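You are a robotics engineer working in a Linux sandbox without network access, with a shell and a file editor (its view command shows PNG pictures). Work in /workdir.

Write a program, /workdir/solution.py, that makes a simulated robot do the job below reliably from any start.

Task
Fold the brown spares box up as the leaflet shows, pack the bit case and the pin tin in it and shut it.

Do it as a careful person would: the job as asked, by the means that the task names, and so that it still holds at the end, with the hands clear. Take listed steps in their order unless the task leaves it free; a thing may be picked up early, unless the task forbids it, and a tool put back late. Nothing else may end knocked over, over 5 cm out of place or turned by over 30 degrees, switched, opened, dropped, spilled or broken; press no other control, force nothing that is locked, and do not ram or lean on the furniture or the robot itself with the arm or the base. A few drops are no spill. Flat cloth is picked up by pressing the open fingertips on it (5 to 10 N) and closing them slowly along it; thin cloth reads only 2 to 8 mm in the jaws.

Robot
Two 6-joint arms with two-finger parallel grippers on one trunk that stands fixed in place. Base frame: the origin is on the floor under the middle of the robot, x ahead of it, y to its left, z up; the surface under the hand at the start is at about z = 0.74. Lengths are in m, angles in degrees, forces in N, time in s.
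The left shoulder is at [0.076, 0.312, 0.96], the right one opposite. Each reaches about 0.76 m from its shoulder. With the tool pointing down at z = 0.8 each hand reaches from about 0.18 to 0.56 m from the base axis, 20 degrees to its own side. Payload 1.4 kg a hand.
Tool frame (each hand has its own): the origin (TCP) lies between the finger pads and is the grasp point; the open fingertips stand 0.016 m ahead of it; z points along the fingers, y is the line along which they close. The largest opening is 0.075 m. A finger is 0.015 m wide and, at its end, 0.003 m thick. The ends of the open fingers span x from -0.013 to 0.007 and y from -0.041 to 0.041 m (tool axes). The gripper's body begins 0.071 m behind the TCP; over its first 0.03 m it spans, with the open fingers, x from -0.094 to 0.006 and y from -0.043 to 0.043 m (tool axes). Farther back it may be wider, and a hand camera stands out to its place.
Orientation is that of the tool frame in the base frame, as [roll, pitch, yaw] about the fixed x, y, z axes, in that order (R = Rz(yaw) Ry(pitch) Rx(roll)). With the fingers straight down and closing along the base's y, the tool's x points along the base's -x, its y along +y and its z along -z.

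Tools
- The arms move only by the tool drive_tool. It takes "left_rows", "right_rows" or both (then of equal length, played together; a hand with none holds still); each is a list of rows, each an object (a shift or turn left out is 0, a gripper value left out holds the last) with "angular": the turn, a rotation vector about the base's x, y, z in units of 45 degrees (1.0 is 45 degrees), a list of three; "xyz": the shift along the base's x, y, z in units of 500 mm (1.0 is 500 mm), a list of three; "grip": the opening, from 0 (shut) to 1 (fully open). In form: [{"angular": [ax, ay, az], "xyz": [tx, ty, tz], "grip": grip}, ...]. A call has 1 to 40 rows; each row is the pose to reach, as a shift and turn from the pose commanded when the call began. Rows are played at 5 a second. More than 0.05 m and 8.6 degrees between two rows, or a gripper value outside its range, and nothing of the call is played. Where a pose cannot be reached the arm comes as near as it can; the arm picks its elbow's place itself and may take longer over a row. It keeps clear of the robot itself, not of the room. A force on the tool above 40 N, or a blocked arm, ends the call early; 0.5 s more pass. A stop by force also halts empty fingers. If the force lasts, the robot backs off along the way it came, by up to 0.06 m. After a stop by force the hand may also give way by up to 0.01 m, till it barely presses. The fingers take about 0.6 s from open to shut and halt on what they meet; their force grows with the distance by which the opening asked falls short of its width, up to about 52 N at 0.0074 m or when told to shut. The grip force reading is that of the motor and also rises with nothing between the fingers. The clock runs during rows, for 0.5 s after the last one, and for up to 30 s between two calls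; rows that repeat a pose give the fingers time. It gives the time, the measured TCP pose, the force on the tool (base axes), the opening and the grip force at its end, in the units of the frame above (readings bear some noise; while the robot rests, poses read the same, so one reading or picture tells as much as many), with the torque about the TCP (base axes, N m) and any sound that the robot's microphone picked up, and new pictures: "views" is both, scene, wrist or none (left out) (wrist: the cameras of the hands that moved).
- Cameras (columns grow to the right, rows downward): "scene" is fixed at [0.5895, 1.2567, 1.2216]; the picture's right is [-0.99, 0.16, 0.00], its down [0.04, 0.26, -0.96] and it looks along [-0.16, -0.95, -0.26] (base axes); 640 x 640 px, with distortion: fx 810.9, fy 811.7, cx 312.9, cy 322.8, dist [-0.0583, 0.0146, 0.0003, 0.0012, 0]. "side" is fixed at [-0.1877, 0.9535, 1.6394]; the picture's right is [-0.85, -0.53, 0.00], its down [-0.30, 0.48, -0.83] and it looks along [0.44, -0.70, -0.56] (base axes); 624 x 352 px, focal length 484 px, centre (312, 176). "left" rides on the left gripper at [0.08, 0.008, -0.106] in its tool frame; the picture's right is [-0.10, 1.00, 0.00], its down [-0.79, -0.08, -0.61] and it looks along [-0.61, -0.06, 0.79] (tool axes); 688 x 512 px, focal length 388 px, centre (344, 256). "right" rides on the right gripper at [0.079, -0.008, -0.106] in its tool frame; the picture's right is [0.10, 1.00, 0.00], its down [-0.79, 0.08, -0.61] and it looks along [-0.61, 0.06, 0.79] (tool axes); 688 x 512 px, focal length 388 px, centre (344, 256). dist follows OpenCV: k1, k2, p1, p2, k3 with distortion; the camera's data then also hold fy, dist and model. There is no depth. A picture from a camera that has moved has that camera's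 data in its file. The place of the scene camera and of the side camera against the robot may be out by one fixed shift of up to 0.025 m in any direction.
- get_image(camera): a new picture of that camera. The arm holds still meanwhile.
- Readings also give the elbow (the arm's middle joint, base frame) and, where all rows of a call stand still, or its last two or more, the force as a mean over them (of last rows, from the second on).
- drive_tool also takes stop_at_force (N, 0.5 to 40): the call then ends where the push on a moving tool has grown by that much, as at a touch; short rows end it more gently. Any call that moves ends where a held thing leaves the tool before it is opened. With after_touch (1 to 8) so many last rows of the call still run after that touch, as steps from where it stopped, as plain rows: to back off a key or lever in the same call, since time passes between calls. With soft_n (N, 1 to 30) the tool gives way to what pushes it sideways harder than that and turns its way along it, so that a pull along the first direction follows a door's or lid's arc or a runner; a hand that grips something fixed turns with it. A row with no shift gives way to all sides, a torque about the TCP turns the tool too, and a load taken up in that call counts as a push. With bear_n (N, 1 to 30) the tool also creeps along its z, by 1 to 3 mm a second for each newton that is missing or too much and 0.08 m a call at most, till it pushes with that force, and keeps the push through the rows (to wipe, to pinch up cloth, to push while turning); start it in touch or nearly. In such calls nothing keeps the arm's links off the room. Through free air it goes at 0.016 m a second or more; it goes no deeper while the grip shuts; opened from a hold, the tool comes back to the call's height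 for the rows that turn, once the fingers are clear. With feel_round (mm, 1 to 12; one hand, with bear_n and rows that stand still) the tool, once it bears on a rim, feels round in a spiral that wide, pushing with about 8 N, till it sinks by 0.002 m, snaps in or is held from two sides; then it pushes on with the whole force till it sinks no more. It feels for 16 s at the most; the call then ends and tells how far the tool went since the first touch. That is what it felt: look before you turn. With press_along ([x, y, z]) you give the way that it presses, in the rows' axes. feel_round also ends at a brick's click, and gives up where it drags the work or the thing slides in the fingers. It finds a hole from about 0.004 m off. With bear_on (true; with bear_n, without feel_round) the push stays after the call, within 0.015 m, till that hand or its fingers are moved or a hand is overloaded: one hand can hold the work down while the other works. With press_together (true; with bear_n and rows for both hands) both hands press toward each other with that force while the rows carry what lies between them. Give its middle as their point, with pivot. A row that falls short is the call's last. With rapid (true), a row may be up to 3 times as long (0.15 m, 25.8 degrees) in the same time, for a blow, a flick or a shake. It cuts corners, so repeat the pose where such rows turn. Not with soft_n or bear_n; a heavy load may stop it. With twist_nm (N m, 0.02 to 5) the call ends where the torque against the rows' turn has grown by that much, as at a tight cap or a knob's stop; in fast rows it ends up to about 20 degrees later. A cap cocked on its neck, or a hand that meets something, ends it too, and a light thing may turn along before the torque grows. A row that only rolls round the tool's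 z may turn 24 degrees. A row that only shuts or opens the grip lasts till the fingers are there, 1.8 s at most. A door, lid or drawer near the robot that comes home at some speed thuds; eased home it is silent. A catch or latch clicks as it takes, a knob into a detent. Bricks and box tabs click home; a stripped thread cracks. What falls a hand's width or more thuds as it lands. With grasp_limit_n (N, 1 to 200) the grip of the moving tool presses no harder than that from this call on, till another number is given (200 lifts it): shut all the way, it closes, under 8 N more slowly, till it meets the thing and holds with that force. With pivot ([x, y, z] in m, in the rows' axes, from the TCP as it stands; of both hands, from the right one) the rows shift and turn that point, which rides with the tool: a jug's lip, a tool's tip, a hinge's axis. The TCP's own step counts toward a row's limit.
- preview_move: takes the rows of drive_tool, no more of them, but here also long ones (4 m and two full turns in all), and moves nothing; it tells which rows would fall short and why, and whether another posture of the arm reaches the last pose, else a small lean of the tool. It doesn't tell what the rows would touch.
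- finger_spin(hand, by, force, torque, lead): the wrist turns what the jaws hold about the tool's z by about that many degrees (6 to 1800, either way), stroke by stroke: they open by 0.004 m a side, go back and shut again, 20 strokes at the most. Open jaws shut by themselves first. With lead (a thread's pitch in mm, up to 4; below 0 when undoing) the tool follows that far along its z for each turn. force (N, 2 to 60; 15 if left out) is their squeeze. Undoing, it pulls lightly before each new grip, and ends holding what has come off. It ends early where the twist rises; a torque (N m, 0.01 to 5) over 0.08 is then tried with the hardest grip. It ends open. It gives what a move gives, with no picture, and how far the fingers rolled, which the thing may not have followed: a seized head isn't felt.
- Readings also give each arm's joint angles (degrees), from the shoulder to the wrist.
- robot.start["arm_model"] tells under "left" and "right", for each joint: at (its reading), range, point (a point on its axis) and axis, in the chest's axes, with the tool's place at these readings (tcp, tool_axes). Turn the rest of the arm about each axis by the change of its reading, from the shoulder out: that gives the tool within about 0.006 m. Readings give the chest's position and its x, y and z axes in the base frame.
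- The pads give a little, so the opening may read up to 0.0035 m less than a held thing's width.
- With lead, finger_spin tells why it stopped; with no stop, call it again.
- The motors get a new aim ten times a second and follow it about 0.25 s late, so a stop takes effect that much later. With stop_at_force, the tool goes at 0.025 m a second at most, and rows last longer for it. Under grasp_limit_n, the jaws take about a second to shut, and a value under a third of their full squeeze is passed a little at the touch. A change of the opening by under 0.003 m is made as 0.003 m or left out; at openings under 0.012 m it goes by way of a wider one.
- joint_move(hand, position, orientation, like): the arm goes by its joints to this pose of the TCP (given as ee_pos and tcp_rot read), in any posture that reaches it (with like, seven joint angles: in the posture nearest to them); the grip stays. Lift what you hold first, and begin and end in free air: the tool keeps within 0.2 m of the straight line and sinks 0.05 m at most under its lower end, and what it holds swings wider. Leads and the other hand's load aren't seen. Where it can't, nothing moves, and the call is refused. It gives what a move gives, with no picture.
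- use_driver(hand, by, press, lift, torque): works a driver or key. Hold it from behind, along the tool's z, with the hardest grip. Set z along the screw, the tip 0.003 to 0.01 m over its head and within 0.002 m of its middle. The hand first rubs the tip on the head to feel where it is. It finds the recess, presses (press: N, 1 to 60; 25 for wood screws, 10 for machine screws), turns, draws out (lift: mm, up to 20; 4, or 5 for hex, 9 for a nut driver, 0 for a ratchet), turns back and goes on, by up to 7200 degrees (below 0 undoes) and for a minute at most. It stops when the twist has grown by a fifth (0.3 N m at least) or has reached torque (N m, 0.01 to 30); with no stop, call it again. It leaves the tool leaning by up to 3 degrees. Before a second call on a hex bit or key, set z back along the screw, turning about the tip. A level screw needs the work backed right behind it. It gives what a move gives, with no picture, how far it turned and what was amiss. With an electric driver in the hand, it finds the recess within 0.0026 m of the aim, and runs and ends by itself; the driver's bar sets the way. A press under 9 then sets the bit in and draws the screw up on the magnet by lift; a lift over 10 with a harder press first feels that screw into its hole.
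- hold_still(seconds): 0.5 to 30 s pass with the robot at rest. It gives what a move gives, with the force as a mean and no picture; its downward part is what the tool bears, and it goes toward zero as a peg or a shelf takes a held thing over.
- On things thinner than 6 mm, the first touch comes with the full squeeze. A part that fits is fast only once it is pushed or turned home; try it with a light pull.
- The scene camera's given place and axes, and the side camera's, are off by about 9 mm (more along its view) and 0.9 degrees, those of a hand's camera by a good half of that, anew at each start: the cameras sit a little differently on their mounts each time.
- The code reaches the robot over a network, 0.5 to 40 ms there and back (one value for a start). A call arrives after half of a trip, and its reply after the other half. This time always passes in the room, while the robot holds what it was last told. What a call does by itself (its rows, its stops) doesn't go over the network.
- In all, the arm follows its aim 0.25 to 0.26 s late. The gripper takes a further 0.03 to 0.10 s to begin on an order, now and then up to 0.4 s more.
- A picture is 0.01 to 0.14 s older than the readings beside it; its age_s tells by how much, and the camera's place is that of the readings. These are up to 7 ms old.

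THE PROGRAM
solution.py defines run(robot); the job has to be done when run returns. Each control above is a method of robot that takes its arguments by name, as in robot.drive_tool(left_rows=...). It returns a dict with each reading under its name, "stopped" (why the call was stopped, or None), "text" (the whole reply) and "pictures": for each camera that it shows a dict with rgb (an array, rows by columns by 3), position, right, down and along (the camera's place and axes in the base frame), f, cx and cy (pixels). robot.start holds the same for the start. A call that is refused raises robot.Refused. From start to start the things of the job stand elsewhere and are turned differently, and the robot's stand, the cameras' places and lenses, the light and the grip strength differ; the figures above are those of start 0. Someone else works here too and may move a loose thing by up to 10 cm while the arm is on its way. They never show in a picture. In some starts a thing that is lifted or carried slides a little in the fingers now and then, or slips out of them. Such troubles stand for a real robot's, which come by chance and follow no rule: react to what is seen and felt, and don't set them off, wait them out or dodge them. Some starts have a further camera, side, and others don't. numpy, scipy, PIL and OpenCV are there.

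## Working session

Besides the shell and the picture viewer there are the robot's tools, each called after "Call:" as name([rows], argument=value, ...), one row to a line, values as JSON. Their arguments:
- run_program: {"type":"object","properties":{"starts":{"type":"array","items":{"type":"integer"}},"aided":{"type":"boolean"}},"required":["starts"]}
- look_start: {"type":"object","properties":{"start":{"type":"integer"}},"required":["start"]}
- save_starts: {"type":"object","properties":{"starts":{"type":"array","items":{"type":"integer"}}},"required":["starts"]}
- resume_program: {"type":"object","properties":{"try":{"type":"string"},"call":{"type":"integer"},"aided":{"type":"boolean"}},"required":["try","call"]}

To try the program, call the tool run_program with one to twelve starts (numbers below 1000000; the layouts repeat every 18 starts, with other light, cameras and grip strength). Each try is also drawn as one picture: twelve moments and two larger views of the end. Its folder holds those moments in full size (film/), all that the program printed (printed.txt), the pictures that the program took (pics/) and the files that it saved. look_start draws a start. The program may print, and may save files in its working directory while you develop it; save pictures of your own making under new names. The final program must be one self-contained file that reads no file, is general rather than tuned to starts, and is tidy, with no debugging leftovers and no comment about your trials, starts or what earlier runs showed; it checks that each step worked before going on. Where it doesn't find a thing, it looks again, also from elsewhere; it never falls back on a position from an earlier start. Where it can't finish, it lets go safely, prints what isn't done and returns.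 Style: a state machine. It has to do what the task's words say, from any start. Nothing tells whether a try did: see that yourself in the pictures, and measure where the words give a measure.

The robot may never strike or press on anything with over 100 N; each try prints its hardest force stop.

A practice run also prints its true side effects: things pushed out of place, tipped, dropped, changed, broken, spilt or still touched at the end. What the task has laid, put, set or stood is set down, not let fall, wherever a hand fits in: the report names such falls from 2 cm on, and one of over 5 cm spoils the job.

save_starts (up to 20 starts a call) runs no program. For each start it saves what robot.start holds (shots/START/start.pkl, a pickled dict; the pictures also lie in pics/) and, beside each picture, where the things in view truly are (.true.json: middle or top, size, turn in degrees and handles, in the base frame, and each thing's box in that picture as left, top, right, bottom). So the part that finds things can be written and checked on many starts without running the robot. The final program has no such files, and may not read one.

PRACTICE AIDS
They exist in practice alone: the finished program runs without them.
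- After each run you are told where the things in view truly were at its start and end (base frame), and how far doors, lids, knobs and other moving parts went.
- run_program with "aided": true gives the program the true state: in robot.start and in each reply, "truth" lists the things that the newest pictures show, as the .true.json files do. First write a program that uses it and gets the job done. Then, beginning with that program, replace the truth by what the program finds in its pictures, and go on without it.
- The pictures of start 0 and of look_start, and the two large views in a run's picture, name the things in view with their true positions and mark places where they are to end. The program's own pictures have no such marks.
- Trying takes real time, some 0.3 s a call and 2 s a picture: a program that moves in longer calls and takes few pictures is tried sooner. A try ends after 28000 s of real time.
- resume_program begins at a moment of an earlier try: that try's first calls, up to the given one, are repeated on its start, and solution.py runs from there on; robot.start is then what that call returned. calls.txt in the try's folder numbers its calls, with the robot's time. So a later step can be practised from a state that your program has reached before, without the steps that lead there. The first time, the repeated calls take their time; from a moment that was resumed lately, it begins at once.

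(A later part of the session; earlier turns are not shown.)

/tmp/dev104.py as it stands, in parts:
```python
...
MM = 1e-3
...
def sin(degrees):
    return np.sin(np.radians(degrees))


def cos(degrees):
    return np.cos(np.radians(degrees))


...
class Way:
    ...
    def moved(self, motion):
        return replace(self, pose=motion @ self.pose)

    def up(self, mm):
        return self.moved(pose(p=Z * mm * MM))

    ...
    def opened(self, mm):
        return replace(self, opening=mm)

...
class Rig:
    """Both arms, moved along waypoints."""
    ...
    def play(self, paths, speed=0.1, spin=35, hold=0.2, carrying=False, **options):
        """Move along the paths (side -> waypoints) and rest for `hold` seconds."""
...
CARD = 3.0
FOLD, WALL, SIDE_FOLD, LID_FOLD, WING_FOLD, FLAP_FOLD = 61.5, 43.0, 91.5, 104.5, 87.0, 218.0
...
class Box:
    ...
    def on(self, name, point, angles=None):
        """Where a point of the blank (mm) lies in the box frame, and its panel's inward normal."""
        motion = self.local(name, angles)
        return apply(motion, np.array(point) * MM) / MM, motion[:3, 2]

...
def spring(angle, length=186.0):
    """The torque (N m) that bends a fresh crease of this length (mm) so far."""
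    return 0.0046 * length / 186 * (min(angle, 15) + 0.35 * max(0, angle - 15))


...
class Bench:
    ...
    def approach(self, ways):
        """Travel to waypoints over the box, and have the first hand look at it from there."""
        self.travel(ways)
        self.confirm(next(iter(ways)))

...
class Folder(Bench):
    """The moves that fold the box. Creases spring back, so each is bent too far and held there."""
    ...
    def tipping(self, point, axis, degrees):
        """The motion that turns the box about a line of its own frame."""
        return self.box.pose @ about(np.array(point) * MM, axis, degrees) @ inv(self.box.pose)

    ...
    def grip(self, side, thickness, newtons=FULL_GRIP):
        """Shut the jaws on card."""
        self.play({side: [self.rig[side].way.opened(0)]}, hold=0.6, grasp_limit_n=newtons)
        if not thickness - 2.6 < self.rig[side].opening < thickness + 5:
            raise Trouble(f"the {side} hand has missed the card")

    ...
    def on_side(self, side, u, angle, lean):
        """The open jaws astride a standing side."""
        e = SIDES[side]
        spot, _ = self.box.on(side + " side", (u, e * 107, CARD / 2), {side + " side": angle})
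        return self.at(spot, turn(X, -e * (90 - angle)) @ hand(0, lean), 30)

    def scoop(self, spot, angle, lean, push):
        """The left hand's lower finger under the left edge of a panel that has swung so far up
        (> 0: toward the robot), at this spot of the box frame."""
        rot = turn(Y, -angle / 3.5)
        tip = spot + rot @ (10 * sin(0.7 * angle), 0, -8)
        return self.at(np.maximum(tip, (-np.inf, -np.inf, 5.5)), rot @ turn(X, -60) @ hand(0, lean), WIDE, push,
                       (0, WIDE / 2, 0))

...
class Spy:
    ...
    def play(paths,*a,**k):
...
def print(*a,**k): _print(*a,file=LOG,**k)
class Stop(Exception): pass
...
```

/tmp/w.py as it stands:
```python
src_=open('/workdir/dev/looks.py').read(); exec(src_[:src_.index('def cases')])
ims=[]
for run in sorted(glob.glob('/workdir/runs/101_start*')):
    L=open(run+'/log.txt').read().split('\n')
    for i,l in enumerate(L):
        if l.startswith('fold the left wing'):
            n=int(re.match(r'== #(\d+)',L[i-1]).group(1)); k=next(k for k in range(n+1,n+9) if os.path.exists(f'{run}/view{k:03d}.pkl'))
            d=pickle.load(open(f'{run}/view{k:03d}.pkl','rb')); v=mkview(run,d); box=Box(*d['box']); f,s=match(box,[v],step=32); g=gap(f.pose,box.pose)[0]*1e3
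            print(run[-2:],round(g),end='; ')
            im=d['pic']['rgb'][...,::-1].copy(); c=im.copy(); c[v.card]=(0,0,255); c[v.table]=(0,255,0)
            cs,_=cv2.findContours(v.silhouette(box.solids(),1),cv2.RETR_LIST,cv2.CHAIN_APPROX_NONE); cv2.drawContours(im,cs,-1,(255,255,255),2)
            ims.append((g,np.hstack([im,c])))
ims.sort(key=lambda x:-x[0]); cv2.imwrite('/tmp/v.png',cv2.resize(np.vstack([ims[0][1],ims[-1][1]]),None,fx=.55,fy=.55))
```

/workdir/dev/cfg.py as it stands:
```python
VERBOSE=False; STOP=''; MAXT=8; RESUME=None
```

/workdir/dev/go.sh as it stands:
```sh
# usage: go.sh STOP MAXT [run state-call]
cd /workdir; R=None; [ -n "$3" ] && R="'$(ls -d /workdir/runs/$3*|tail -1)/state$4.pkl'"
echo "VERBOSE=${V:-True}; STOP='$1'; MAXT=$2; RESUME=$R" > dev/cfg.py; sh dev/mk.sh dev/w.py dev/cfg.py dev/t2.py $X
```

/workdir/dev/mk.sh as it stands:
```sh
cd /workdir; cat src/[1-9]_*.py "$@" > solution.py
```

```bash
cd /workdir; sed -n '/^roll the front/,$p' runs/105_start100/log.txt | grep -v refine | cut -c1-200 | head -120
```

```text
roll the front over until its tabs click
  #178 rs=85 box[1 1 0]
  #179 r [ 28.2 -96.5  17.6] F[-2  0  1] w2.0/57  box[16 -1 -2]
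  #180 r [ 13.3 -92.4  16.1] F[-1 -1 12] w2.0/57 rs=88 box[-0 1 0]
  #182 t=368 saw [394.1  86.5] 0.7 box[1 -2 -1] rs=93/88 front=52/49 
  #185 l [-63.8  36.6  76.6] F[-2  0 -1] w0.0/40 fw=87 iw=2 lfe=89 rfe=89 wt=2 box[1 -2 -1] t1
  #186 l [-49.7  38.4  80.4] F[-1  1  0] w49.6/0 fw=91 iw=7 lfe=92 rfe=92 wt=8 box[4 -1 -2] t1
  #187 l [-26.6  37.6  55.9] F[ 0 -1  5] w49.9/1 iw=13 lfe=105 ls=79 rfe=98 wt=56 box[4 -1 -2]
  #188 l [-57.3  36.7  24.7] F[-1  2  6] w33.3/1 iw=37 lfe=94 ls=89 rfe=94 wt=88 box[4 -1 -2]
  #189 l [-55.4  35.   22.6] F[-2  1 10] w12.8/49 iw=93 lfe=92 rfe=92 wt=75 box[4 -1 -2]
  #190 iw=96 wt=73 box[5 -1 -2]
  #191 iw=99 wt=71 box[5 -1 -2]
  #192 iw=104 wt=70 box[5 -1 -2]
  #193 r [-50.6 -54.1  48.2] F[-1 -1 19] w0.0/40 iw=109 lfe=90 rfe=90 wt=72 box[5 -1 -2] t2
  #194 l [-58.8  34.6  22. ] F[-2  2  9] w9.0/25  box[5 -1 -2] t2
  #195 l [-59.   34.9  21.3] F[0 1 9] w9.3/18 iw=100 wt=80 box[5 -1 -2] t2
  #196 >> None ['heard: click, click']
  #196 l [-58.9  34.8  21.2] F[-1  2 10] w9.3/12  box[5 -1 -2] t1
  #197 iw=98 box[5 -1 -2]
  #201 t=406 saw [396.5  88.1] -0.2 box[1 -3 -1] front=90/89 top=85/80 inner=95/98 ls=93/89 rs=94/89 
== #201 t=406 real=600 bc [ 447.2 -239.6] err[-0.3  2.2] 1 pt [347.8 389.7] err[-3.5  0.7] 0
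put the box in place
  #206 ls=92 box[1 -1 -1]
  #207 l [-76.  102.3  22.8] F[2 0 0] w2.0/57  box[-51 16 7]
  #212 t=427 saw [344.3 105.2] 7.4 box[1 -1 -0]  
== #212 t=427 real=626 bc [ 447.2 -239.6] err[-0.3  2.2] 1 pt [347.8 389.7] err[-3.5  0.7] 0
fold the back up
  #216 iw=100 box[-3 -2 -0]
  #217 r [-63.  -48.4  24.3] F[1 0 2] w9.0/18  box[-3 -2 -1]
  #221 l [164.8 107.3  14.2] F[ 1  0 -2] w74.8/1 r [-61.8 -53.1  22. ] F[-2  1 13] w9.3/19 bw=7 llw=3 l=3 box[-1 -3 -1] t1
  #222 l [ 49.5 108.5  98.4] F[ 3  1 -1] w75.1/1 llw=10 l=11 box[-4 -2 0] t2
  #223 bw=44 llw=2 box[-4 -2 0]
  #226 l=1 box[-3 -3 0]
  #228 t=463 saw [335.8 102.1] 7.6 box[1 -0 -0] back=42/44 lid=2/1 
== #228 t=463 real=691 bc [ 447.2 -239.6] err[-0.3  2.2] 1 pt [347.8 389.7] err[-3.5  0.7] 0
crease the lid
  #233 r [-57.6 -46.9  23.3] F[0 0 0] w9.0/18  box[2 3 -1]
  #234 r [-66.2 -51.5  21.7] F[-1 -1  5] w9.0/19  box[-7 2 1] t23
  #237 bw=40 l=12 box[-5 1 0] t22
  #238 l [115.9 105.3 111.6] F[-2 -1  5] w2.0/57 r [-61.8 -51.9  20.7] F[ 1  1 10] w9.0/19 bw=52 l=19 box[0 1 0]
  #239 l [ 73.1 105.2 104.2] F[ 0 -1  2] w2.0/57 llw=-0 l=70 box[0 1 0]
  #240 bw=37 l=39 box[0 1 0]
  #241 l=36 box[0 1 0]
  #242 wt=78 box[0 1 0]
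  #246 t=496 saw [339.4 106.5] 7.2 box[0 -0 -0] lid=36/36 
== #246 t=496 real=748 bc [ 447.2 -239.6] err[-0.3  2.2] 1 pt [347.8 389.7] err[-3.5  0.7] 0
fold the left wing in
  #250 l=34 box[0 -0 -0] t1
  #251 bw=42 l=30 box[-3 -0 -0] t29
  #255 llw=132 lf=-6 box[-15 -0 -1] t29
  #256 llw=74 lf=-0 box[-14 -1 -1] t28
  #258 l [114.7  54.3 100.9] F[0 2 0] w10.4/2 r [114.3  59.5 100.1] F[ 0 -3 -1] w2.0/57 llw=167 box[-7 -0 -0] t29
  #259 llw=94 box[-8 -0 -0] t29
  #264 t=545 saw [343.8 108.7] 7.3 box[1 -2 -0] lw=98/94 
== #264 t=545 real=835 bc [ 447.2 -239.6] err[-0.3  2.2] 1 pt [347.8 389.7] err[-3.5  0.7] 0
fold the right wing in
  #273 >> None ['right hand out of reach, approached as far as the arm can: row 25 (row 25: the arm would meet the other arm; short by 0.004 m and 6.0 degrees)']
  #273 lf=-5 rlw=126 box[-18 -2 1] t27
  trouble: the right hand fell short
  #275 rlw=124 box[-16 5 -4] t27
  #276 bw=40 l=28 lf=-1 rlw=63 box[91 24 -66] t26
  #278 l=31 box[79 21 -73]
  #282 t=580 saw [420.9 104. ] 26.3 box[30 27 -90] rw=0/62 
== #282 t=580 real=901 bc [ 447.2 -239.6] err[-0.3  2.2] 1 pt [347.8 389.7] err[-3.5  0.7] 0
put the box in place
  #287 iw=103 box[30 31 -91]
  trouble: the left hand has missed the card
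  #289 wt=76 box[30 30 -91]
  #298 t=604 saw [433.6 148.5] -65.0 box[3 0 -1]  
== #298 t=604 real=936 bc [ 447.2 -239.6] err[-0.3  2.2] 1 pt [347.8 389.7] err[-3.5  0.7] 0
put the box in place
  #304 l [ -9.2 -14.4  22.7] F[1 1 1] w2.0/57  box[4 -105 0]
  #309 t=625 saw [338.7 102.4] -63.9 box[3 0 -1]  
== #309 t=625 real=962 bc [ 447.2 -239.6] err[-0.3  2.2] 1 pt [347.8 389.7] err[-3.5  0.7] 0
put the box in place
  #315 l [-61.3  68.2  23.6] F[1 0 0] w2.0/57  box[3 1 35]
  #320 t=645 saw [338.8 102.1] -28.3 box[3 -1 -1]  
== #320 t=645 real=990 bc [ 447.2 -239.6] err[-0.3  2.2] 1 pt [347.8 389.7] err[-3.5  0.7] 0
put the box in place
  #326 l [-58.   71.   25.5] F[1 0 2] w2.0/57  box[5 5 34]
  #331 t=666 saw [345.3 105.7] 7.3 box[1 -2 -1]  
== #331 t=666 real=1019 bc [ 447.2 -239.6] err[-0.3  2.2] 1 pt [347.8 389.7] err[-3.5  0.7] 0
fold the right wing in
  #336 l=29 box[-5 -5 -0] t30
  #338 rlw=69 box[-12 -4 -0] t30
  trouble: the right hand has missed the card
  #341 bw=46 l=36 box[-26 4 13]
  #348 t=693 saw [323.  108.1] 19.2 box[1 -1 -0] rw=88/69 
== #348 t=693 real=1064 bc [ 447.2 -239.6] err[-0.3  2.2] 1 pt [347.8 389.7] err[-3.5  0.7] 0
put the box in place
  #352 bw=41 llw=97 l=53 box[2 -1 -0] t10
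  #353 llw=86 l=36 box[4 -1 1] t8
  #354 l [27.8 79.7 28.3] F[-1  1  4] w2.0/57  box[17 -10 -11] t9
  #359 t=714 saw [340.8 105.9] 8.6 box[-0 -2 -0]  
== #359 t=714 real=1090 bc [ 447.2 -239.6] err[-0.3  2.2] 1 pt [347.8 389.7] err[-3.5  0.7] 0
fold the flap in
  #364 r [-59.9 -48.2  23.9] F[2 0 1] w9.3/13  box[1 -3 -2]
  #365 r [-62.9 -49.3  23.5] F[0 1 3] w9.3/13  box[-0 -2 -1] t12
  #369 r [-58.6 -52.   22. ] F[ 0 -1  9] w9.3/13 bw=26 l=30 lf=108 box[1 -2 -1]
  #370 bw=41 l=34 lf=61 box[1 -2 -1]
  #376 t=750 saw [340.5 104.4] 7.1 box[0 -1 -1] flap=64/61 
== #376 t=750 real=1150 bc [ 447.2 -239.6] err[-0.3  2.2] 1 pt [347.8 389.7] err[-3.5  0.7] 0
pack the bit case
  #393 t=777 saw [340.3 102.8] 6.3 box[1 0 -0]  
== #393 t=777 real=1184 bc [343.4  73.2] err[-0.5  0.2] 1 pt [347.8 389.7] err[-3.5  0.7] 0
pack the pin tin
  #410 t=804 saw [340.  104.4] 7.2 box[1 -1 -1]  
== #410 t=804 real=1217 bc [345.   71.5] err[ 0.8 -1.7] 1 pt [337.7 140. ] err[-0.2 -1.1] 2
shut the lid
  #414 l [-65.5  83.9  41.7] F[-1  1 15] w4.6/0  box[1 -1 -1]
  #415 r [ 12.1  -5.3 109.2] F[3 0 2] w72.2/1 bw=82 l=52 box[1 -2 -1]
  #416 bw=48 l=37 box[1 -2 -1]
  trouble: the lid has stuck
  #425 t=833 saw [342.  102.7] 4.4 box[2 -1 -0] back=47/47 lid=38/37 flap=62/61 
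== #425 t=833 real=1255 bc [344.7  69.2] err[-0.4 -1.9] 0 pt [337.9 145.9] err[-2.4  6. ] -0
put the box in place
  #431 l [-15.5  90.   24.3] F[ 0 -1  1] w2.0/57  box[-0 0 2]
  #436 t=853 saw [340.6 105. ] 6.8 box[1 -2 -1]  
== #436 t=853 real=1278 bc [345.2  71.7] err[ 1.1 -0.6] 1 pt [337.  140.2] err[-0.9 -0.7] 3
square the wings
```

```bash
cd /workdir; sed -n '/^square the wings/,$p' runs/105_start100/log.txt | grep -v refine | cut -c1-200 | head -60; grep -E '^cal|^off' runs/105_start100/log.txt
```

```text
square the wings
  #440 >> stopped in row 14 (left hand): the held thing left the tool; the commanded pose is now the measured one []
  #441 l [93.9 60.7 95.7] F[0 9 4] w9.0/6 r [ 99.5 -76.7  77.5] F[ -1 -11  -1] w9.6/2 bw=32 llw=171 l=47 lf=37 rlw=108 box[-10 8 4] t6
  #441 l [93.9 60.7 95.7] F[0 9 4] w9.0/6 r [ 99.5 -76.7  77.5] F[ -1 -11  -1] w9.6/2  box[-10 8 4] t6
  #442 bw=46 llw=101 l=37 lf=49 rlw=69 box[-4 21 6]
  #447 t=871 saw [332.3 125. ] 13.3 box[1 -0 -0]  
== #447 t=871 real=1302 bc [341.9  90.3] err[-0.9  0.5] 1 pt [327.5 155.9] err[-0.8 -2. ] 0
shut the lid
  #448 bw=48 box[1 -0 -0]
  #451 l [-59.4  82.3  43.3] F[ 0  0 14] w4.9/2  box[0 -0 -0]
  #452 r [ 11.9  -5.4 109.5] F[2 0 2] w72.2/1 l=52 box[0 -1 -0]
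  #453 l=37 box[0 -1 -0]
  trouble: the lid has stuck
  #462 t=897 saw [331.4 125.2] 13.3 box[1 -1 -0] back=47/48 lid=38/37 flap=51/49 
== #462 t=897 real=1332 bc [341.   90.6] err[-0.7  0.7] 1 pt [326.  155.2] err[-2.2 -1.3] 1
put the box in place
  #467 fw=52 iw=62 lfe=84 rs=92 wt=46 box[1 3 1] t1
  #468 r [ -13.7 -103.9   24.5] F[0 2 1] w2.0/57  box[5 -12 -5]
  #469 rfe=85 rs=79 box[0 10 1]
  #471 ls=77 box[0 10 1]
  #473 t=916 saw [338.4 114.5] 7.8 box[1 1 0]  
== #473 t=916 real=1355 bc [359.3  81.9] err[-0.9 -2.1] 1 pt [341.4 147.3] err[-0.6 -1.7] 0
square the wings
  #477 >> stopped in row 12 (left hand): the held thing left the tool; the commanded pose is now the measured one []
  #478 l [94.  55.6 92.1] F[0 7 2] w8.7/2 r [ 98.4 -62.2  84. ] F[ 0 -7 -2] w9.0/0 bw=45 llw=171 l=35 lf=21 box[-7 28 -1]
  #478 l [94.  55.6 92.1] F[0 7 2] w8.7/2 r [ 98.4 -62.2  84. ] F[ 0 -7 -2] w9.0/0  box[-7 28 -1]
  #479 bw=47 llw=102 l=37 lf=41 rbe=88 box[-20 46 -12]
  #484 t=935 saw [312.6 157.4] -3.3 box[0 -0 -1]  
== #484 t=935 real=1380 bc [329.8 115.9] err[ 0.1 -3.2] 1 pt [322.7 183.7] err[-0.9 -1.4] 1
put the box in place
  trouble: the box is not where it was
  #495 t=952 saw [312.5 159. ] -3.6 box[0 -2 -0]  
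== #495 t=952 real=1398 bc [327.9 123.4] err[-2.1  4.3] 1 pt [320.9 190.4] err[-3.1  5.1] -0
put the box in place
  trouble: the box is not where it was
  #506 t=969 saw [312.  159.4] -3.6 box[1 -2 -0]  
== #506 t=969 real=1417 bc [327.7 123.7] err[-2.3  4.5] 1 pt [320.6 190.4] err[-3.4  5.2] 1
put the box in place
  trouble: the box is not where it was
cal rms 0.86 mean 0.68 18 [ -3.1   4.8 -11.3] [-0.8 -0.3 -0.6  4.  -1.4  3. ] [ 2.4  3.7 -7.9] [-2.   1.5 -2.7] [-0.6 -0.2 -0.1  0.9 -3.6  1. ] [-2.3 -4.   2.1]
off [-10.7   3. ] 0.1
```

```bash
cd /workdir; sed -n '/^fold the front up/,$p' runs/105_start101/log.txt | grep -v refine | cut -c1-220 | head -60; grep -E '^cal|^off' runs/105_start101/log.txt; for s in 102 107; do grep -B3 -A6 'passed its limi' runs/105_start$s/log.txt | cut -c1-220; done
```

```text
fold the front up
  #206 rs=80 box[2 -1 -1]
  #207 rs=62 box[2 -1 0] t5
  #208 >> stopped in row 4 (left hand): the force on the tool passed its limit at 40 N (the readings are from after the stop); the commanded pose is now the measured one []
  trouble: stopped in row 4 (left hand): the force on the tool passed its limit at 40 N (the readings are from after the stop); the commanded pose is now the measured one
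  #213 rs=65 box[1 -0 -1]
  #217 t=426 saw [388.2  83.8] -1.8 box[0 2 -0] front=1/0 
== #217 t=426 real=601 bc [ 616.1 -187.1] err[2.2 3.9] 2 pt [353.2 397. ] err[7.  2.1] 1
put the box in place
  #223 l [-17.7  97.6  23.6] F[ 1 -1  0] w2.1/53  box[-2 1 3]
  #228 t=445 saw [385.4  82.8] 0.4 box[1 2 1]  
== #228 t=445 real=624 bc [ 616.1 -187.1] err[2.2 3.9] 2 pt [352.5 397.4] err[7.6 2.7] 1
fold the front up
  #232 rs=80 box[3 -1 -0]
  #233 rs=62 box[2 1 -0] t5
  #234 >> stopped in row 4 (left hand): the force on the tool passed its limit at 40 N (the readings are from after the stop); the commanded pose is now the measured one []
  trouble: stopped in row 4 (left hand): the force on the tool passed its limit at 40 N (the readings are from after the stop); the commanded pose is now the measured one
  #239 rs=65 box[1 1 -0]
  #243 t=467 saw [386.2  81.9] 0.0 box[0 2 0] front=2/0 
== #243 t=467 real=660 bc [ 616.1 -187.1] err[2.2 3.9] 2 pt [353.3 397.6] err[7.6 1.8] 1
fold the front up
  #247 rs=80 box[2 -1 0]
  #248 rs=62 box[2 -0 0] t5
  #249 >> stopped in row 4 (left hand): the force on the tool passed its limit at 40 N (the readings are from after the stop); the commanded pose is now the measured one []
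  trouble: stopped in row 4 (left hand): the force on the tool passed its limit at 40 N (the readings are from after the stop); the commanded pose is now the measured one
  #254 rs=65 box[2 -0 0]
  #258 t=490 saw [387.5  80. ] -0.4 box[1 2 0] front=1/0 
== #258 t=490 real=693 bc [ 616.1 -187.1] err[2.2 3.9] 2 pt [353.8 397.3] err[7.1 1.4] 0
put the box in place
  #264 l [-11.7  98.9  23.1] F[1 0 2] w2.1/53 ls=77 box[1 1 1]
  #269 t=510 saw [387.1  79.5] 0.4 box[1 2 1]  
== #269 t=510 real=717 bc [ 616.1 -187.1] err[2.2 3.9] 2 pt [352.8 397.4] err[7.5 2.4] 1
fold the front up
  #273 rs=80 box[3 -1 -0]
  #274 rs=63 box[5 0 -0] t5
  #275 >> stopped in row 3 (left hand): the force on the tool passed its limit at 40 N (the readings are from after the stop); the commanded pose is now the measured one []
  trouble: stopped in row 3 (left hand): the force on the tool passed its limit at 40 N (the readings are from after the stop); the commanded pose is now the measured one
  #280 rs=65 box[5 0 -0]
  #284 t=532 saw [391.5  77.9] 0.1 box[1 2 -0] front=1/-0 
== #284 t=532 real=747 bc [ 616.1 -187.1] err[2.2 3.9] 2 pt [353.2 397.2] err[7.3 2.1] 1
put the box in place
  #290 l [-18.4 102.2  21.7] F[ 1 -1  0] w2.1/53  box[-5 5 1]
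  #295 t=551 saw [385.4  81.6] 0.4 box[1 1 1]  
== #295 t=551 real=765 bc [ 616.1 -187.1] err[2.2 3.9] 2 pt [353.  397.5] err[7.5 2.1] 1
== #296 t=555 real=768 bc [ 616.1 -187.1] err[2.2 3.9] 2 pt [353.  397.5] err[7.5 2.1] 1
Not done: fold the front up; roll the front over until its tabs click; fold the back up; crease the lid; fold the left wing in; fold the right wing in; fold the flap in; pack the bit case; pack the pin tin; shut the lid
cal rms 15.31 mean 3.86 17 [-0.8 -0.9  2.8] [-0.  -0.2  0.1 -3.  -1.4  1.3] [-1.  -0.7  3.7] [ 2.1 -7.1 -5. ] [-0.1  0.3  0.3 -1.8  2.  -0.3] [0.8 0.9 7.7]
cal rms 0.85 mean 0.64 16 [-0.7 -1.5  3.3] [-0.2 -0.5  0.3 -3.2 -1.5  0.9] [-1.2 -1.8  4.5] [ 2.1 -7.1 -4.9] [-0.2  0.3  0.3 -1.8  2.  -0.2] [1.  2.1 7.9]
off [ 9.  -8.7] -0.9
fold the front up
  #160 rs=85 box[-1 -0 1]
  #161 rs=66 box[1 1 1] t5
  #162 >> stopped in row 3 (left hand): the force on the tool passed its limit at 40 N (the readings are from after the stop); the commanded pose is now the measured one []
  trouble: stopped in row 3 (left hand): the force on the tool passed its limit at 40 N (the readings are from after the stop); the commanded pose is now the measured one
   refine 494 0.91
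  #171 t=343 saw [387.1  92.1] -1.1 box[1 0 0] front=-0/-0 
== #171 t=343 real=468 bc [ 463.2 -151. ] err[-1.4 -1.4] 2 pt [347.9 395.9] err[2.6 7.6] -0
put the box in place
  #177 l [-12.6  90.8  22.4] F[1 0 2] w2.0/54  box[-0 -4 1]
   refine 493 0.94
== #91 t=132 real=183 bc [ 561.6 -222. ] err[-2.4  1. ] -0 pt [347.7 397.4] err[-0.3 -8.3] 1
lift the left side
  #95 l [ 0.8 68.9  2.2] F[-1 -3 24] w74.7/0  box[2 -2 -0]
  #96 >> stopped in row 1 (left hand): the force on the tool passed its limit at 40 N (the readings are from after the stop); the commanded pose is now the measured one []
  #96 l [-1.7 65.5  6.8] F[0 0 0] w71.6/0  box[2 -0 -0]
  trouble: stopped in row 1 (left hand): the force on the tool passed its limit at 40 N (the readings are from after the stop); the commanded pose is now the measured one
   refine 487 0.9
  #105 t=152 saw [387.1  88. ] 1.9 box[1 2 0] ls=3/0 
== #105 t=152 real=204 bc [ 561.6 -222. ] err[-2.4  1. ] -0 pt [348.8 396.6] err[-1.1 -7.1] 1
put the box in place
  #109 l [ -0.9 110.    7. ] F[-4  5 15] w0.0/39 r [  -8.7 -115.2    3.6] F[ 6  0 12] w0.0/39  box[0 1 0]
   refine 458 0.91
--
fold the front up
  #196 rs=82 box[0 -2 0]
  #197 rs=63 box[-1 2 0] t5
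  #198 >> stopped in row 3 (left hand): the force on the tool passed its limit at 40 N (the readings are from after the stop); the commanded pose is now the measured one []
  trouble: stopped in row 3 (left hand): the force on the tool passed its limit at 40 N (the readings are from after the stop); the commanded pose is now the measured one
  #203 rs=66 box[-2 3 0]
   refine 467 0.83
  #207 t=393 saw [384.9  90.6] 1.6 box[1 1 0] front=1/0 
== #207 t=393 real=552 bc [ 561.6 -222. ] err[-2.4  1. ] -0 pt [348.3 396.8] err[-0.7 -7.4] 0
put the box in place
  #212 ls=76 box[2 -0 0]
```

```bash
cd /workdir; for r in runs/105_* runs/103_*; do echo -n "${r##*t} "; grep -m1 -A4 '^fold the front up' $r/log.txt | tail -4| cut -c1-90 | tr '\n' ' '; echo; done; sed -n '203,210p' runs/105_start101/calls.txt; ls runs/105_start101/film runs/105_start101/state*| tr '\n' ' '
```

```text
100   #160 rs=85 box[1 -1 -0]   #161 rs=67 box[2 2 -0] t5   #163 rs=88 box[3 0 -1] t3   #164 rs=78 box[3 0 -0] t3 
101   #206 rs=80 box[2 -1 -1]   #207 rs=62 box[2 -1 0] t5   #208 >> stopped in row 4 (left hand): the force on the tool passed its limit at 40 N (th   trouble: stopped in row 4 (left hand): the force on the tool passed its limit at 40 N (t 
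102   #160 rs=85 box[-1 -0 1]   #161 rs=66 box[1 1 1] t5   #162 >> stopped in row 3 (left hand): the force on the tool passed its limit at 40 N (th   trouble: stopped in row 3 (left hand): the force on the tool passed its limit at 40 N (t 
103   #173 rs=83 box[0 -2 0]   #174 rs=64 box[2 2 0] t5   #176 rs=85 box[1 -2 0] t2   #177 rs=78 box[1 -2 0] t2 
104   #160 rs=84 box[-0 -1 -0]   #161 rs=66 box[1 2 -0] t5   #163 rs=86 box[1 -1 -0] t2   #164 rs=78 box[1 -1 -0] t2 
105   #215 rs=84 box[-1 3 0]   #216 rs=66 box[-0 5 0] t5   #218 rs=85 box[-0 3 0] t1   #219 rs=78 box[-0 3 0] t2 
106   #171 rs=80 box[1 -3 -1]   #172 rs=62 box[1 -0 0] t5   #174 rs=81 box[1 -3 -1] t2   #175 rs=78 box[1 -3 -1] t2 
107   #196 rs=82 box[0 -2 0]   #197 rs=63 box[-1 2 0] t5   #198 >> stopped in row 3 (left hand): the force on the tool passed its limit at 40 N (th   trouble: stopped in row 3 (left hand): the force on the tool passed its limit at 40 N (t 
108   #172 rs=82 box[-1 2 0]   #173 rs=64 box[-1 4 0] t5   #175 rs=83 box[-2 1 0] t2   #176 rs=79 box[-2 1 0] t2 
109   #170 rs=81 box[-1 -2 0]   #171 rs=62 box[-1 1 0] t5   #173 rs=83 box[-1 -3 0] t2   #174 rs=78 box[-1 -3 0] t2 
110   #172 rs=84 box[1 -1 -0]   #173 rs=66 box[2 2 -1] t5   #175 rs=86 box[2 -2 -1] t1   #176 rs=78 box[2 -2 -1] t2 
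111   #160 rs=83 box[-0 -1 1]   #161 rs=65 box[0 2 1] t5   #163 rs=85 box[-0 -1 1] t2   #164 rs=78 box[-0 -1 1] t2 
72   #172 rs=83 box[-1 2 0]   #173 rs=65 box[-1 4 0] t5   #175 rs=85 box[-1 1 0] t2   #176 rs=78 box[-2 1 0] t2 
73   #218 rs=80 box[1 -3 -0]   #219 rs=63 box[1 -1 -0] t5   #221 rs=83 box[1 -3 -0] t2   #222 rs=78 box[1 -3 -0] t2 
74 
75   #160 rs=83 box[0 2 -1]   #161 rs=65 box[0 4 -1] t6   #163 rs=85 box[-1 2 -1] t2   #164 rs=78 box[-1 2 -1] t2 
77   #171 rs=84 box[-2 -2 0]   #172 rs=66 box[0 1 1] t6   #174 rs=86 box[-2 -2 0] t2   #175 rs=78 box[-2 -2 0] t2 
83   #253 rs=81 box[1 -2 -0]   #254 rs=64 box[3 2 -0] t5   #256 rs=83 box[3 -2 -0] t1   #257 rs=78 box[3 -2 -0] t2 
84   #169 rs=81 box[-0 -0 -0]   #170 rs=63 box[-0 3 1] t5   #172 rs=82 box[2 -0 -0] t1   #173 rs=78 box[2 -0 -0] t2 
87   #196 rs=82 box[0 -0 0]   #197 rs=63 box[1 3 0] t5   #199 rs=82 box[1 1 0] t1   #200 rs=78 box[1 1 0] t2 
91   #171 rs=82 box[-0 -1 0]   #172 rs=64 box[1 2 0] t5   #174 rs=84 box[1 -1 -1] t2   #175 rs=79 box[1 -1 -1] t2 
92   #173 rs=83 box[1 2 -0]   #174 rs=65 box[-0 5 -0] t5   #176 rs=86 box[-0 -0 -0] t2   #177 rs=78 box[-0 -0 -0] t2 
94   #186 rs=81 box[-1 -3 1]   #187 rs=62 box[-0 1 1] t5   #189 rs=83 box[-0 -2 1] t2   #190 rs=78 box[-0 -2 1] t2 
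98   #186 rs=86 box[-1 -0 -0]   #187 rs=68 box[-2 1 -0] t5   #189 rs=88 box[-3 -2 -0] t3   #190 rs=78 box[-3 -2 -0] t2 
203 407.5 s drive_tool
204 407.5 s get_image
205 408.7 s drive_tool
206 410.6 s drive_tool
207 412.8 s drive_tool
208 413.9 s drive_tool
209 414.7 s joint_move
210 416.0 s drive_tool
runs/105_start101/state102.pkl runs/105_start101/state114.pkl runs/105_start101/state124.pkl runs/105_start101/state134.pkl runs/105_start101/state144.pkl runs/105_start101/state154.pkl runs/105_start101/state164.pkl runs/105_start101/state183.pkl runs/105_start101/state202.pkl runs/105_start101/state217.pkl runs/105_start101/state228.pkl runs/105_start101/state243.pkl runs/105_start101/state258.pkl runs/105_start101/state269.pkl runs/105_start101/state284.pkl runs/105_start101/state295.pkl runs/105_start101/state296.pkl runs/105_start101/state53.pkl runs/105_start101/state64.pkl runs/105_start101/state76.pkl runs/105_start101/state88.pkl  runs/105_start101/film: 00_0s.png 01_27s.png 02_55s.png 03_82s.png 04_109s.png 05_143s.png 06_185s.png 07_231s.png 08_289s.png 09_361s.png 10_454s.png 11_555s.png 
```

```bash
cd /workdir; sed -n '229,236p' runs/105_start101/calls.txt; cat dev/x.py | head -40; cat dev/mont.py
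```

```text
229 448.8 s drive_tool
230 448.9 s get_image
231 450.0 s drive_tool
232 451.8 s drive_tool
233 453.9 s drive_tool
234 455.2 s drive_tool
235 455.9 s joint_move
236 457.3 s drive_tool

def _seat(self):
    spy=self.rig.robot
    squeezing = self.rig["left"].way.pressing(5)
    top = self.at((self.reached("left")[0] + 9, -52, 47), hand(15, 30, 85))
    self.play({"right": [top.up(43), top.up(8)]})
    self.play({"right": [top.up(1), top.pressing(18)]}, 0.05, hold=0.6)
    print(spy.last['text'])
    A=self.rig['right']
    print('cmd',A.command[:3,3]*1000,Rotation.from_matrix(A.command[:3,:3]).as_euler('xyz',degrees=True), np.degrees(A.read_joints(A.command)), np.degrees(A.limits).T)
    A=self.rig['left']
    print('cmd',A.command[:3,3]*1000,Rotation.from_matrix(A.command[:3,:3]).as_euler('xyz',degrees=True), np.degrees(A.read_joints(A.command)))
    self.rig.view('right'); self.rig.view('left')
    raise Stop()
Folder.seat_tabs=_seat
import sys,glob,cv2,numpy as np
# usage: mont.py run pattern first last cols scale [x0 y0 x1 y1]
run=sorted(glob.glob(f'/workdir/runs/{sys.argv[1]}*'))[-1] if sys.argv[1]!='-' else sorted(glob.glob('/workdir/runs/*'))[-1]
fs=sorted(glob.glob(f'{run}/{sys.argv[2]}'))
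fs=eval(f'fs[{sys.argv[3]}]') if ':' in sys.argv[3] else [fs[int(i)] for i in sys.argv[3].split(',')]
cols=int(sys.argv[4]); sc=float(sys.argv[5]); ims=[]
for f in fs:
    im=cv2.imread(f)
    if len(sys.argv)>6: x0,y0,x1,y1=map(int,sys.argv[6:10]); im=im[y0:y1,x0:x1]
    im=cv2.resize(im,None,fx=sc,fy=sc,interpolation=cv2.INTER_CUBIC if sc>1 else cv2.INTER_AREA)
    cv2.putText(im,f.split('/')[-1][:-4],(3,14),0,0.5,(0,0,255),1); ims.append(im)
h=max(i.shape[0] for i in ims); w=max(i.shape[1] for i in ims); W=np.zeros((h*((len(ims)+cols-1)//cols),w*cols,3),'u1')
for i,im in enumerate(ims): W[i//cols*h:i//cols*h+im.shape[0],i%cols*w:i%cols*w+im.shape[1]]=im
cv2.imwrite('/tmp/v.png',W)
```

View /workdir/runs/105_start101/film/10_454s.png

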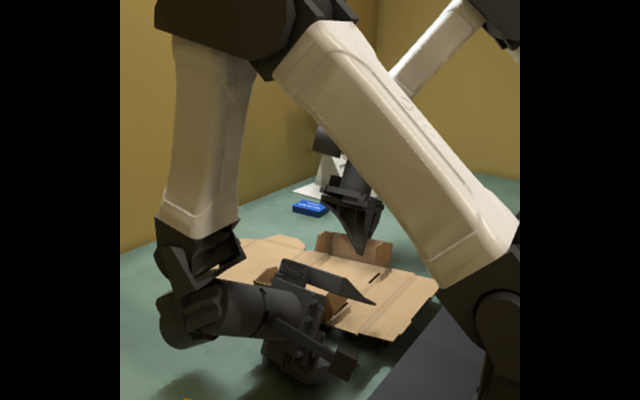

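```bash
cd /workdir; cat > dev/x.py <<'E'

_play=Rig.play
def _raise(self):
    spy=self.rig.robot
    def arc(angle, share=1.0, v=76):
        radius = 54 + 0.2 * max(0, angle - 30)
        force = share * spring(angle) / (radius * MM)
        return self.scoop((-FOLD - radius * cos(angle), v, CARD / 2 + radius * sin(angle)), -angle, -14,
                          (force * sin(angle), -share * angle / 30, force * cos(angle)))
    wall, outside = self.on_side("right", 0, self.box["right side"], 5), arc(0, 0, 114)
    self.approach({"right": wall.up(60), "left": outside.up(70)})
    self.play({"right": [wall], "left": [outside.up(10)]}, 0.15)
    self.grip("right", CARD)
    wall, pivot = wall.opened(0), self.box.on("right side", (0, -107, CARD / 2))[0]
    tilt = self.tipping((253, 0, 0), Y, 5) @ self.tipping(pivot, X, 18)
    self.play({"right": [wall.moved(tilt)], "left": [outside]}, 0.05, 15)
    def pics():
        print(spy.last.get('left_moment'),spy.last.get('left_joint angles'))
        for c in ('scene','side','left','right'):
            with suppress(Exception): spy.get_image(camera=c)
    pics()
    try:
        for v in (106,100,94,88,82,76):
            self.play({"left": [arc(0, 0, v)]}, 0.06, hold=0.4)
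            print(spy.last['left_moment'],spy.last['left_joint angles'])
    except Trouble as t: print(t)
    pics()
    raise Stop()
Folder.raise_front=_raise
E
X=dev/x.py V=True sh dev/go.sh '' 3 105_start101 202
```

```text
(no output)
```

Call:
resume_program(try="105_start101", call=202, aided=true)

```text
start 101: the program ran to its end; ended at 420 s after 19 calls; force stops 0; side effects: spares right side is still touched; picture: runs/106_start101/film.png
truly, at the start (base frame, m): brown spares box middle [0.457, 0.059, 0.741], turned 163.0 degrees; bit case middle [0.609, -0.18, 0.749], turned 4.0 degrees; brown spares box inside top [0.456, 0.057, 0.743], turned 163.0 degrees; pin tin middle [0.635, 0.152, 0.749], turned 112.0 degrees; brown spares box right front ear middle [0.375, 0.174, 0.741], turned to -0.0 degrees (shut 90.0, open 0.0); brown spares box right side middle [0.349, 0.092, 0.741], turned to 0.0 degrees (shut 90.0, open 0.0); brown spares box wall top middle [0.489, 0.162, 0.741], turned to -0.0 degrees (shut 90.0, open 0.0); brown spares box front wall middle [0.482, 0.138, 0.741], turned to -0.0 degrees (shut 90.0, open 0.0); brown spares box inner wall middle [0.496, 0.185, 0.741], turned to 0.0 degrees (shut 90.0, open 0.0); brown spares box right back ear middle [0.325, 0.013, 0.741], turned to 0.0 degrees (shut 90.0, open 0.0); box leaflet middle [0.626, -0.468, 0.873], turned -93.0 degrees; brown spares box back wall middle [0.432, -0.021, 0.741], turned to -0.0 degrees (shut 90.0, open 0.0); brown spares box right lid wing middle [0.31, -0.067, 0.741], turned to 0.0 degrees (shut 90.0, open 0.0); brown spares box left front ear middle [0.59, 0.106, 0.741], turned to -0.0 degrees (shut 90.0, open 0.0); brown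 spares box left side middle [0.565, 0.025, 0.741], turned to 0.0 degrees (shut 90.0, open 0.0); brown spares box lid middle [0.409, -0.095, 0.741], turned to -0.0 degrees (shut 90.0, open 0.0)
truly, at the end (base frame, m): brown spares box middle [0.379, 0.092, 0.761], turned -91.0 degrees; bit case middle [0.609, -0.18, 0.749], turned 4.0 degrees; brown spares box inside top [0.381, 0.092, 0.762], turned -91.0 degrees; pin tin middle [0.343, 0.398, 0.749], turned 111.0 degrees; brown spares box right side middle [0.38, -0.009, 0.782], turned to 62.1 degrees (shut 90.0, open 0.0); brown spares box left front ear middle [0.323, 0.162, 0.791], turned to 86.8 degrees (shut 90.0, open 0.0); brown spares box right front ear middle [0.323, 0.015, 0.799], turned to 89.7 degrees (shut 90.0, open 0.0); brown spares box right back ear middle [0.438, 0.012, 0.787], turned to 93.2 degrees (shut 90.0, open 0.0); brown spares box wall top middle [0.271, 0.093, 0.771], turned to -0.1 degrees (shut 90.0, open 0.0); brown spares box inner wall middle [0.247, 0.093, 0.773], turned to 0.2 degrees (shut 90.0, open 0.0); brown spares box front wall middle [0.296, 0.093, 0.768], turned to 0.0 degrees (shut 90.0, open 0.0); brown spares box left side middle [0.382, 0.188, 0.78], turned to 78.3 degrees (shut 90.0, open 0.0); brown spares box back wall middle [0.462, 0.091, 0.754], turned to 0.8 degrees (shut 90.0, open 0.0); brown spares box right lid wing middle [0.541, -0.013, 0.75], turned to 0.8 degrees (shut 90.0, open 0.0); brown spares box left back ear middle [0.44, 0.164, 0.78], turned to 89.6 degrees (shut 90.0, open 0.0); brown spares box lid middle [0.54, 0.09, 0.748], turned to 0.8 degrees (shut 90.0, open 0.0)
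truly, parts that move: brown spares box right front ear turns from 90 (shut) to 0 (open) degrees: -0 at the start, -2.6 to 158.9 on the way, 89.7 at the end; brown spares box right side turns from 90 (shut) to 0 (open) degrees: 0 at the start, -0.1 to 135.6 on the way, 62.1 at the end; brown spares box wall top turns from 90 (shut) to 0 (open) degrees: -0 at the start, -0.2 to -0 on the way, -0.1 at the end; brown spares box front wall turns from 90 (shut) to 0 (open) degrees: -0 at the start, -0.1 to 0.2 on the way, 0 at the end; brown spares box inner wall turns from 90 (shut) to 0 (open) degrees: 0 at the start, 0 to 0.3 on the way, 0.2 at the end; brown spares box right back ear turns from 90 (shut) to 0 (open) degrees: 0 at the start, -2.5 to 164.8 on the way, 93.2 at the end; brown spares box back wall turns from 90 (shut) to 0 (open) degrees: -0 at the start, -0 to 0.8 on the way, 0.8 at the end; brown spares box right lid wing turns from 90 (shut) to 0 (open) degrees: 0 at the start, 0 to 1 on the way, 0.8 at the end
calls 221 real 29 troubles 0 [0.05, -0.02, -0.02] [1.9, 47.3, 0.0, 116.6, 46.7, 33.9, -23.3]
```

```bash
cd /workdir; cut -c1-200 runs/106_start101/log.txt; ls runs/106_start101/pics | grep png | tr '\n' ' '; python3 dev/mont.py 106 'pics/*.png' -8: 4 0.6
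```

```text
== #202 t=403 real=0 bc [ 616.1 -187.1] err[2.2 3.9] 2 pt [353.3 397.8] err[7.8 1.7] 1
fold the front up
  #203 r [ -1.1 -95.2  75.9] F[ 0 -1  0] w29.6/0 l [-114.7  113.6   75.8] F[0 0 1] w75.0/0  box[1 1 0]
  #205 r [ -0.4 -92.7  15.1] F[0 0 0] w29.6/0 l [-113.4  113.4   16.3] F[ 1  0 -1] w75.0/0  box[1 1 0]
  #206 r [ -0.3 -92.   14.5] F[0 0 1] w2.1/53 rs=80 box[2 -1 -1]
  #207 r [  1.  -95.7  35. ] F[ 1  1 -1] w2.1/53 l [-114.2  114.     7.5] F[0 0 1] w75.0/0 rs=62 box[1 -1 -1] t5
[0.01, 0.02, -0.01] [-5.0, 49.4, 0.0, 113.7, 55.7, 37.3, -32.9]
  #212 l [-113.8  107.5    6.8] F[1 0 0] w75.0/0  box[1 -1 -1] t5
[0.0, 0.03, -0.04] [-3.6, 49.1, 0.0, 114.1, 54.2, 36.8, -31.1]
  #213 l [-113.3  102.6    6.8] F[2 2 2] w75.0/0  box[1 -1 -1] t5
[0.07, -0.03, 0.01] [-2.9, 48.8, 0.0, 114.6, 52.8, 36.1, -29.8]
  #214 l [-113.    97.     6.9] F[1 0 1] w75.0/0  box[1 -1 -1] t5
[0.04, -0.04, -0.05] [-1.8, 48.4, 0.0, 115.1, 51.4, 35.5, -28.5]
  #215 l [-113.3   89.2    6.7] F[1 1 1] w75.0/0  box[1 -1 -1] t5
[0.04, -0.04, -0.02] [-0.4, 47.9, 0.0, 115.8, 49.4, 34.9, -26.4]
  #216 l [-113.    84.7    6.8] F[1 1 1] w75.0/0  box[1 -1 -1] t5
[0.07, -0.03, -0.02] [0.6, 47.6, 0.0, 116.1, 48.2, 34.5, -24.9]
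  #217 l [-114.   78.    7.] F[1 1 0] w75.0/0  box[1 -1 -1] t5
[0.05, -0.02, -0.02] [1.9, 47.3, 0.0, 116.6, 46.7, 33.9, -23.3]
[0.05, -0.02, -0.02] [1.9, 47.3, 0.0, 116.6, 46.7, 33.9, -23.3]
240_right.png 243_right.png 247_scene.png 248_side.png 249_left.png 250_right.png 257_scene.png 258_side.png 259_left.png 260_right.png 
```

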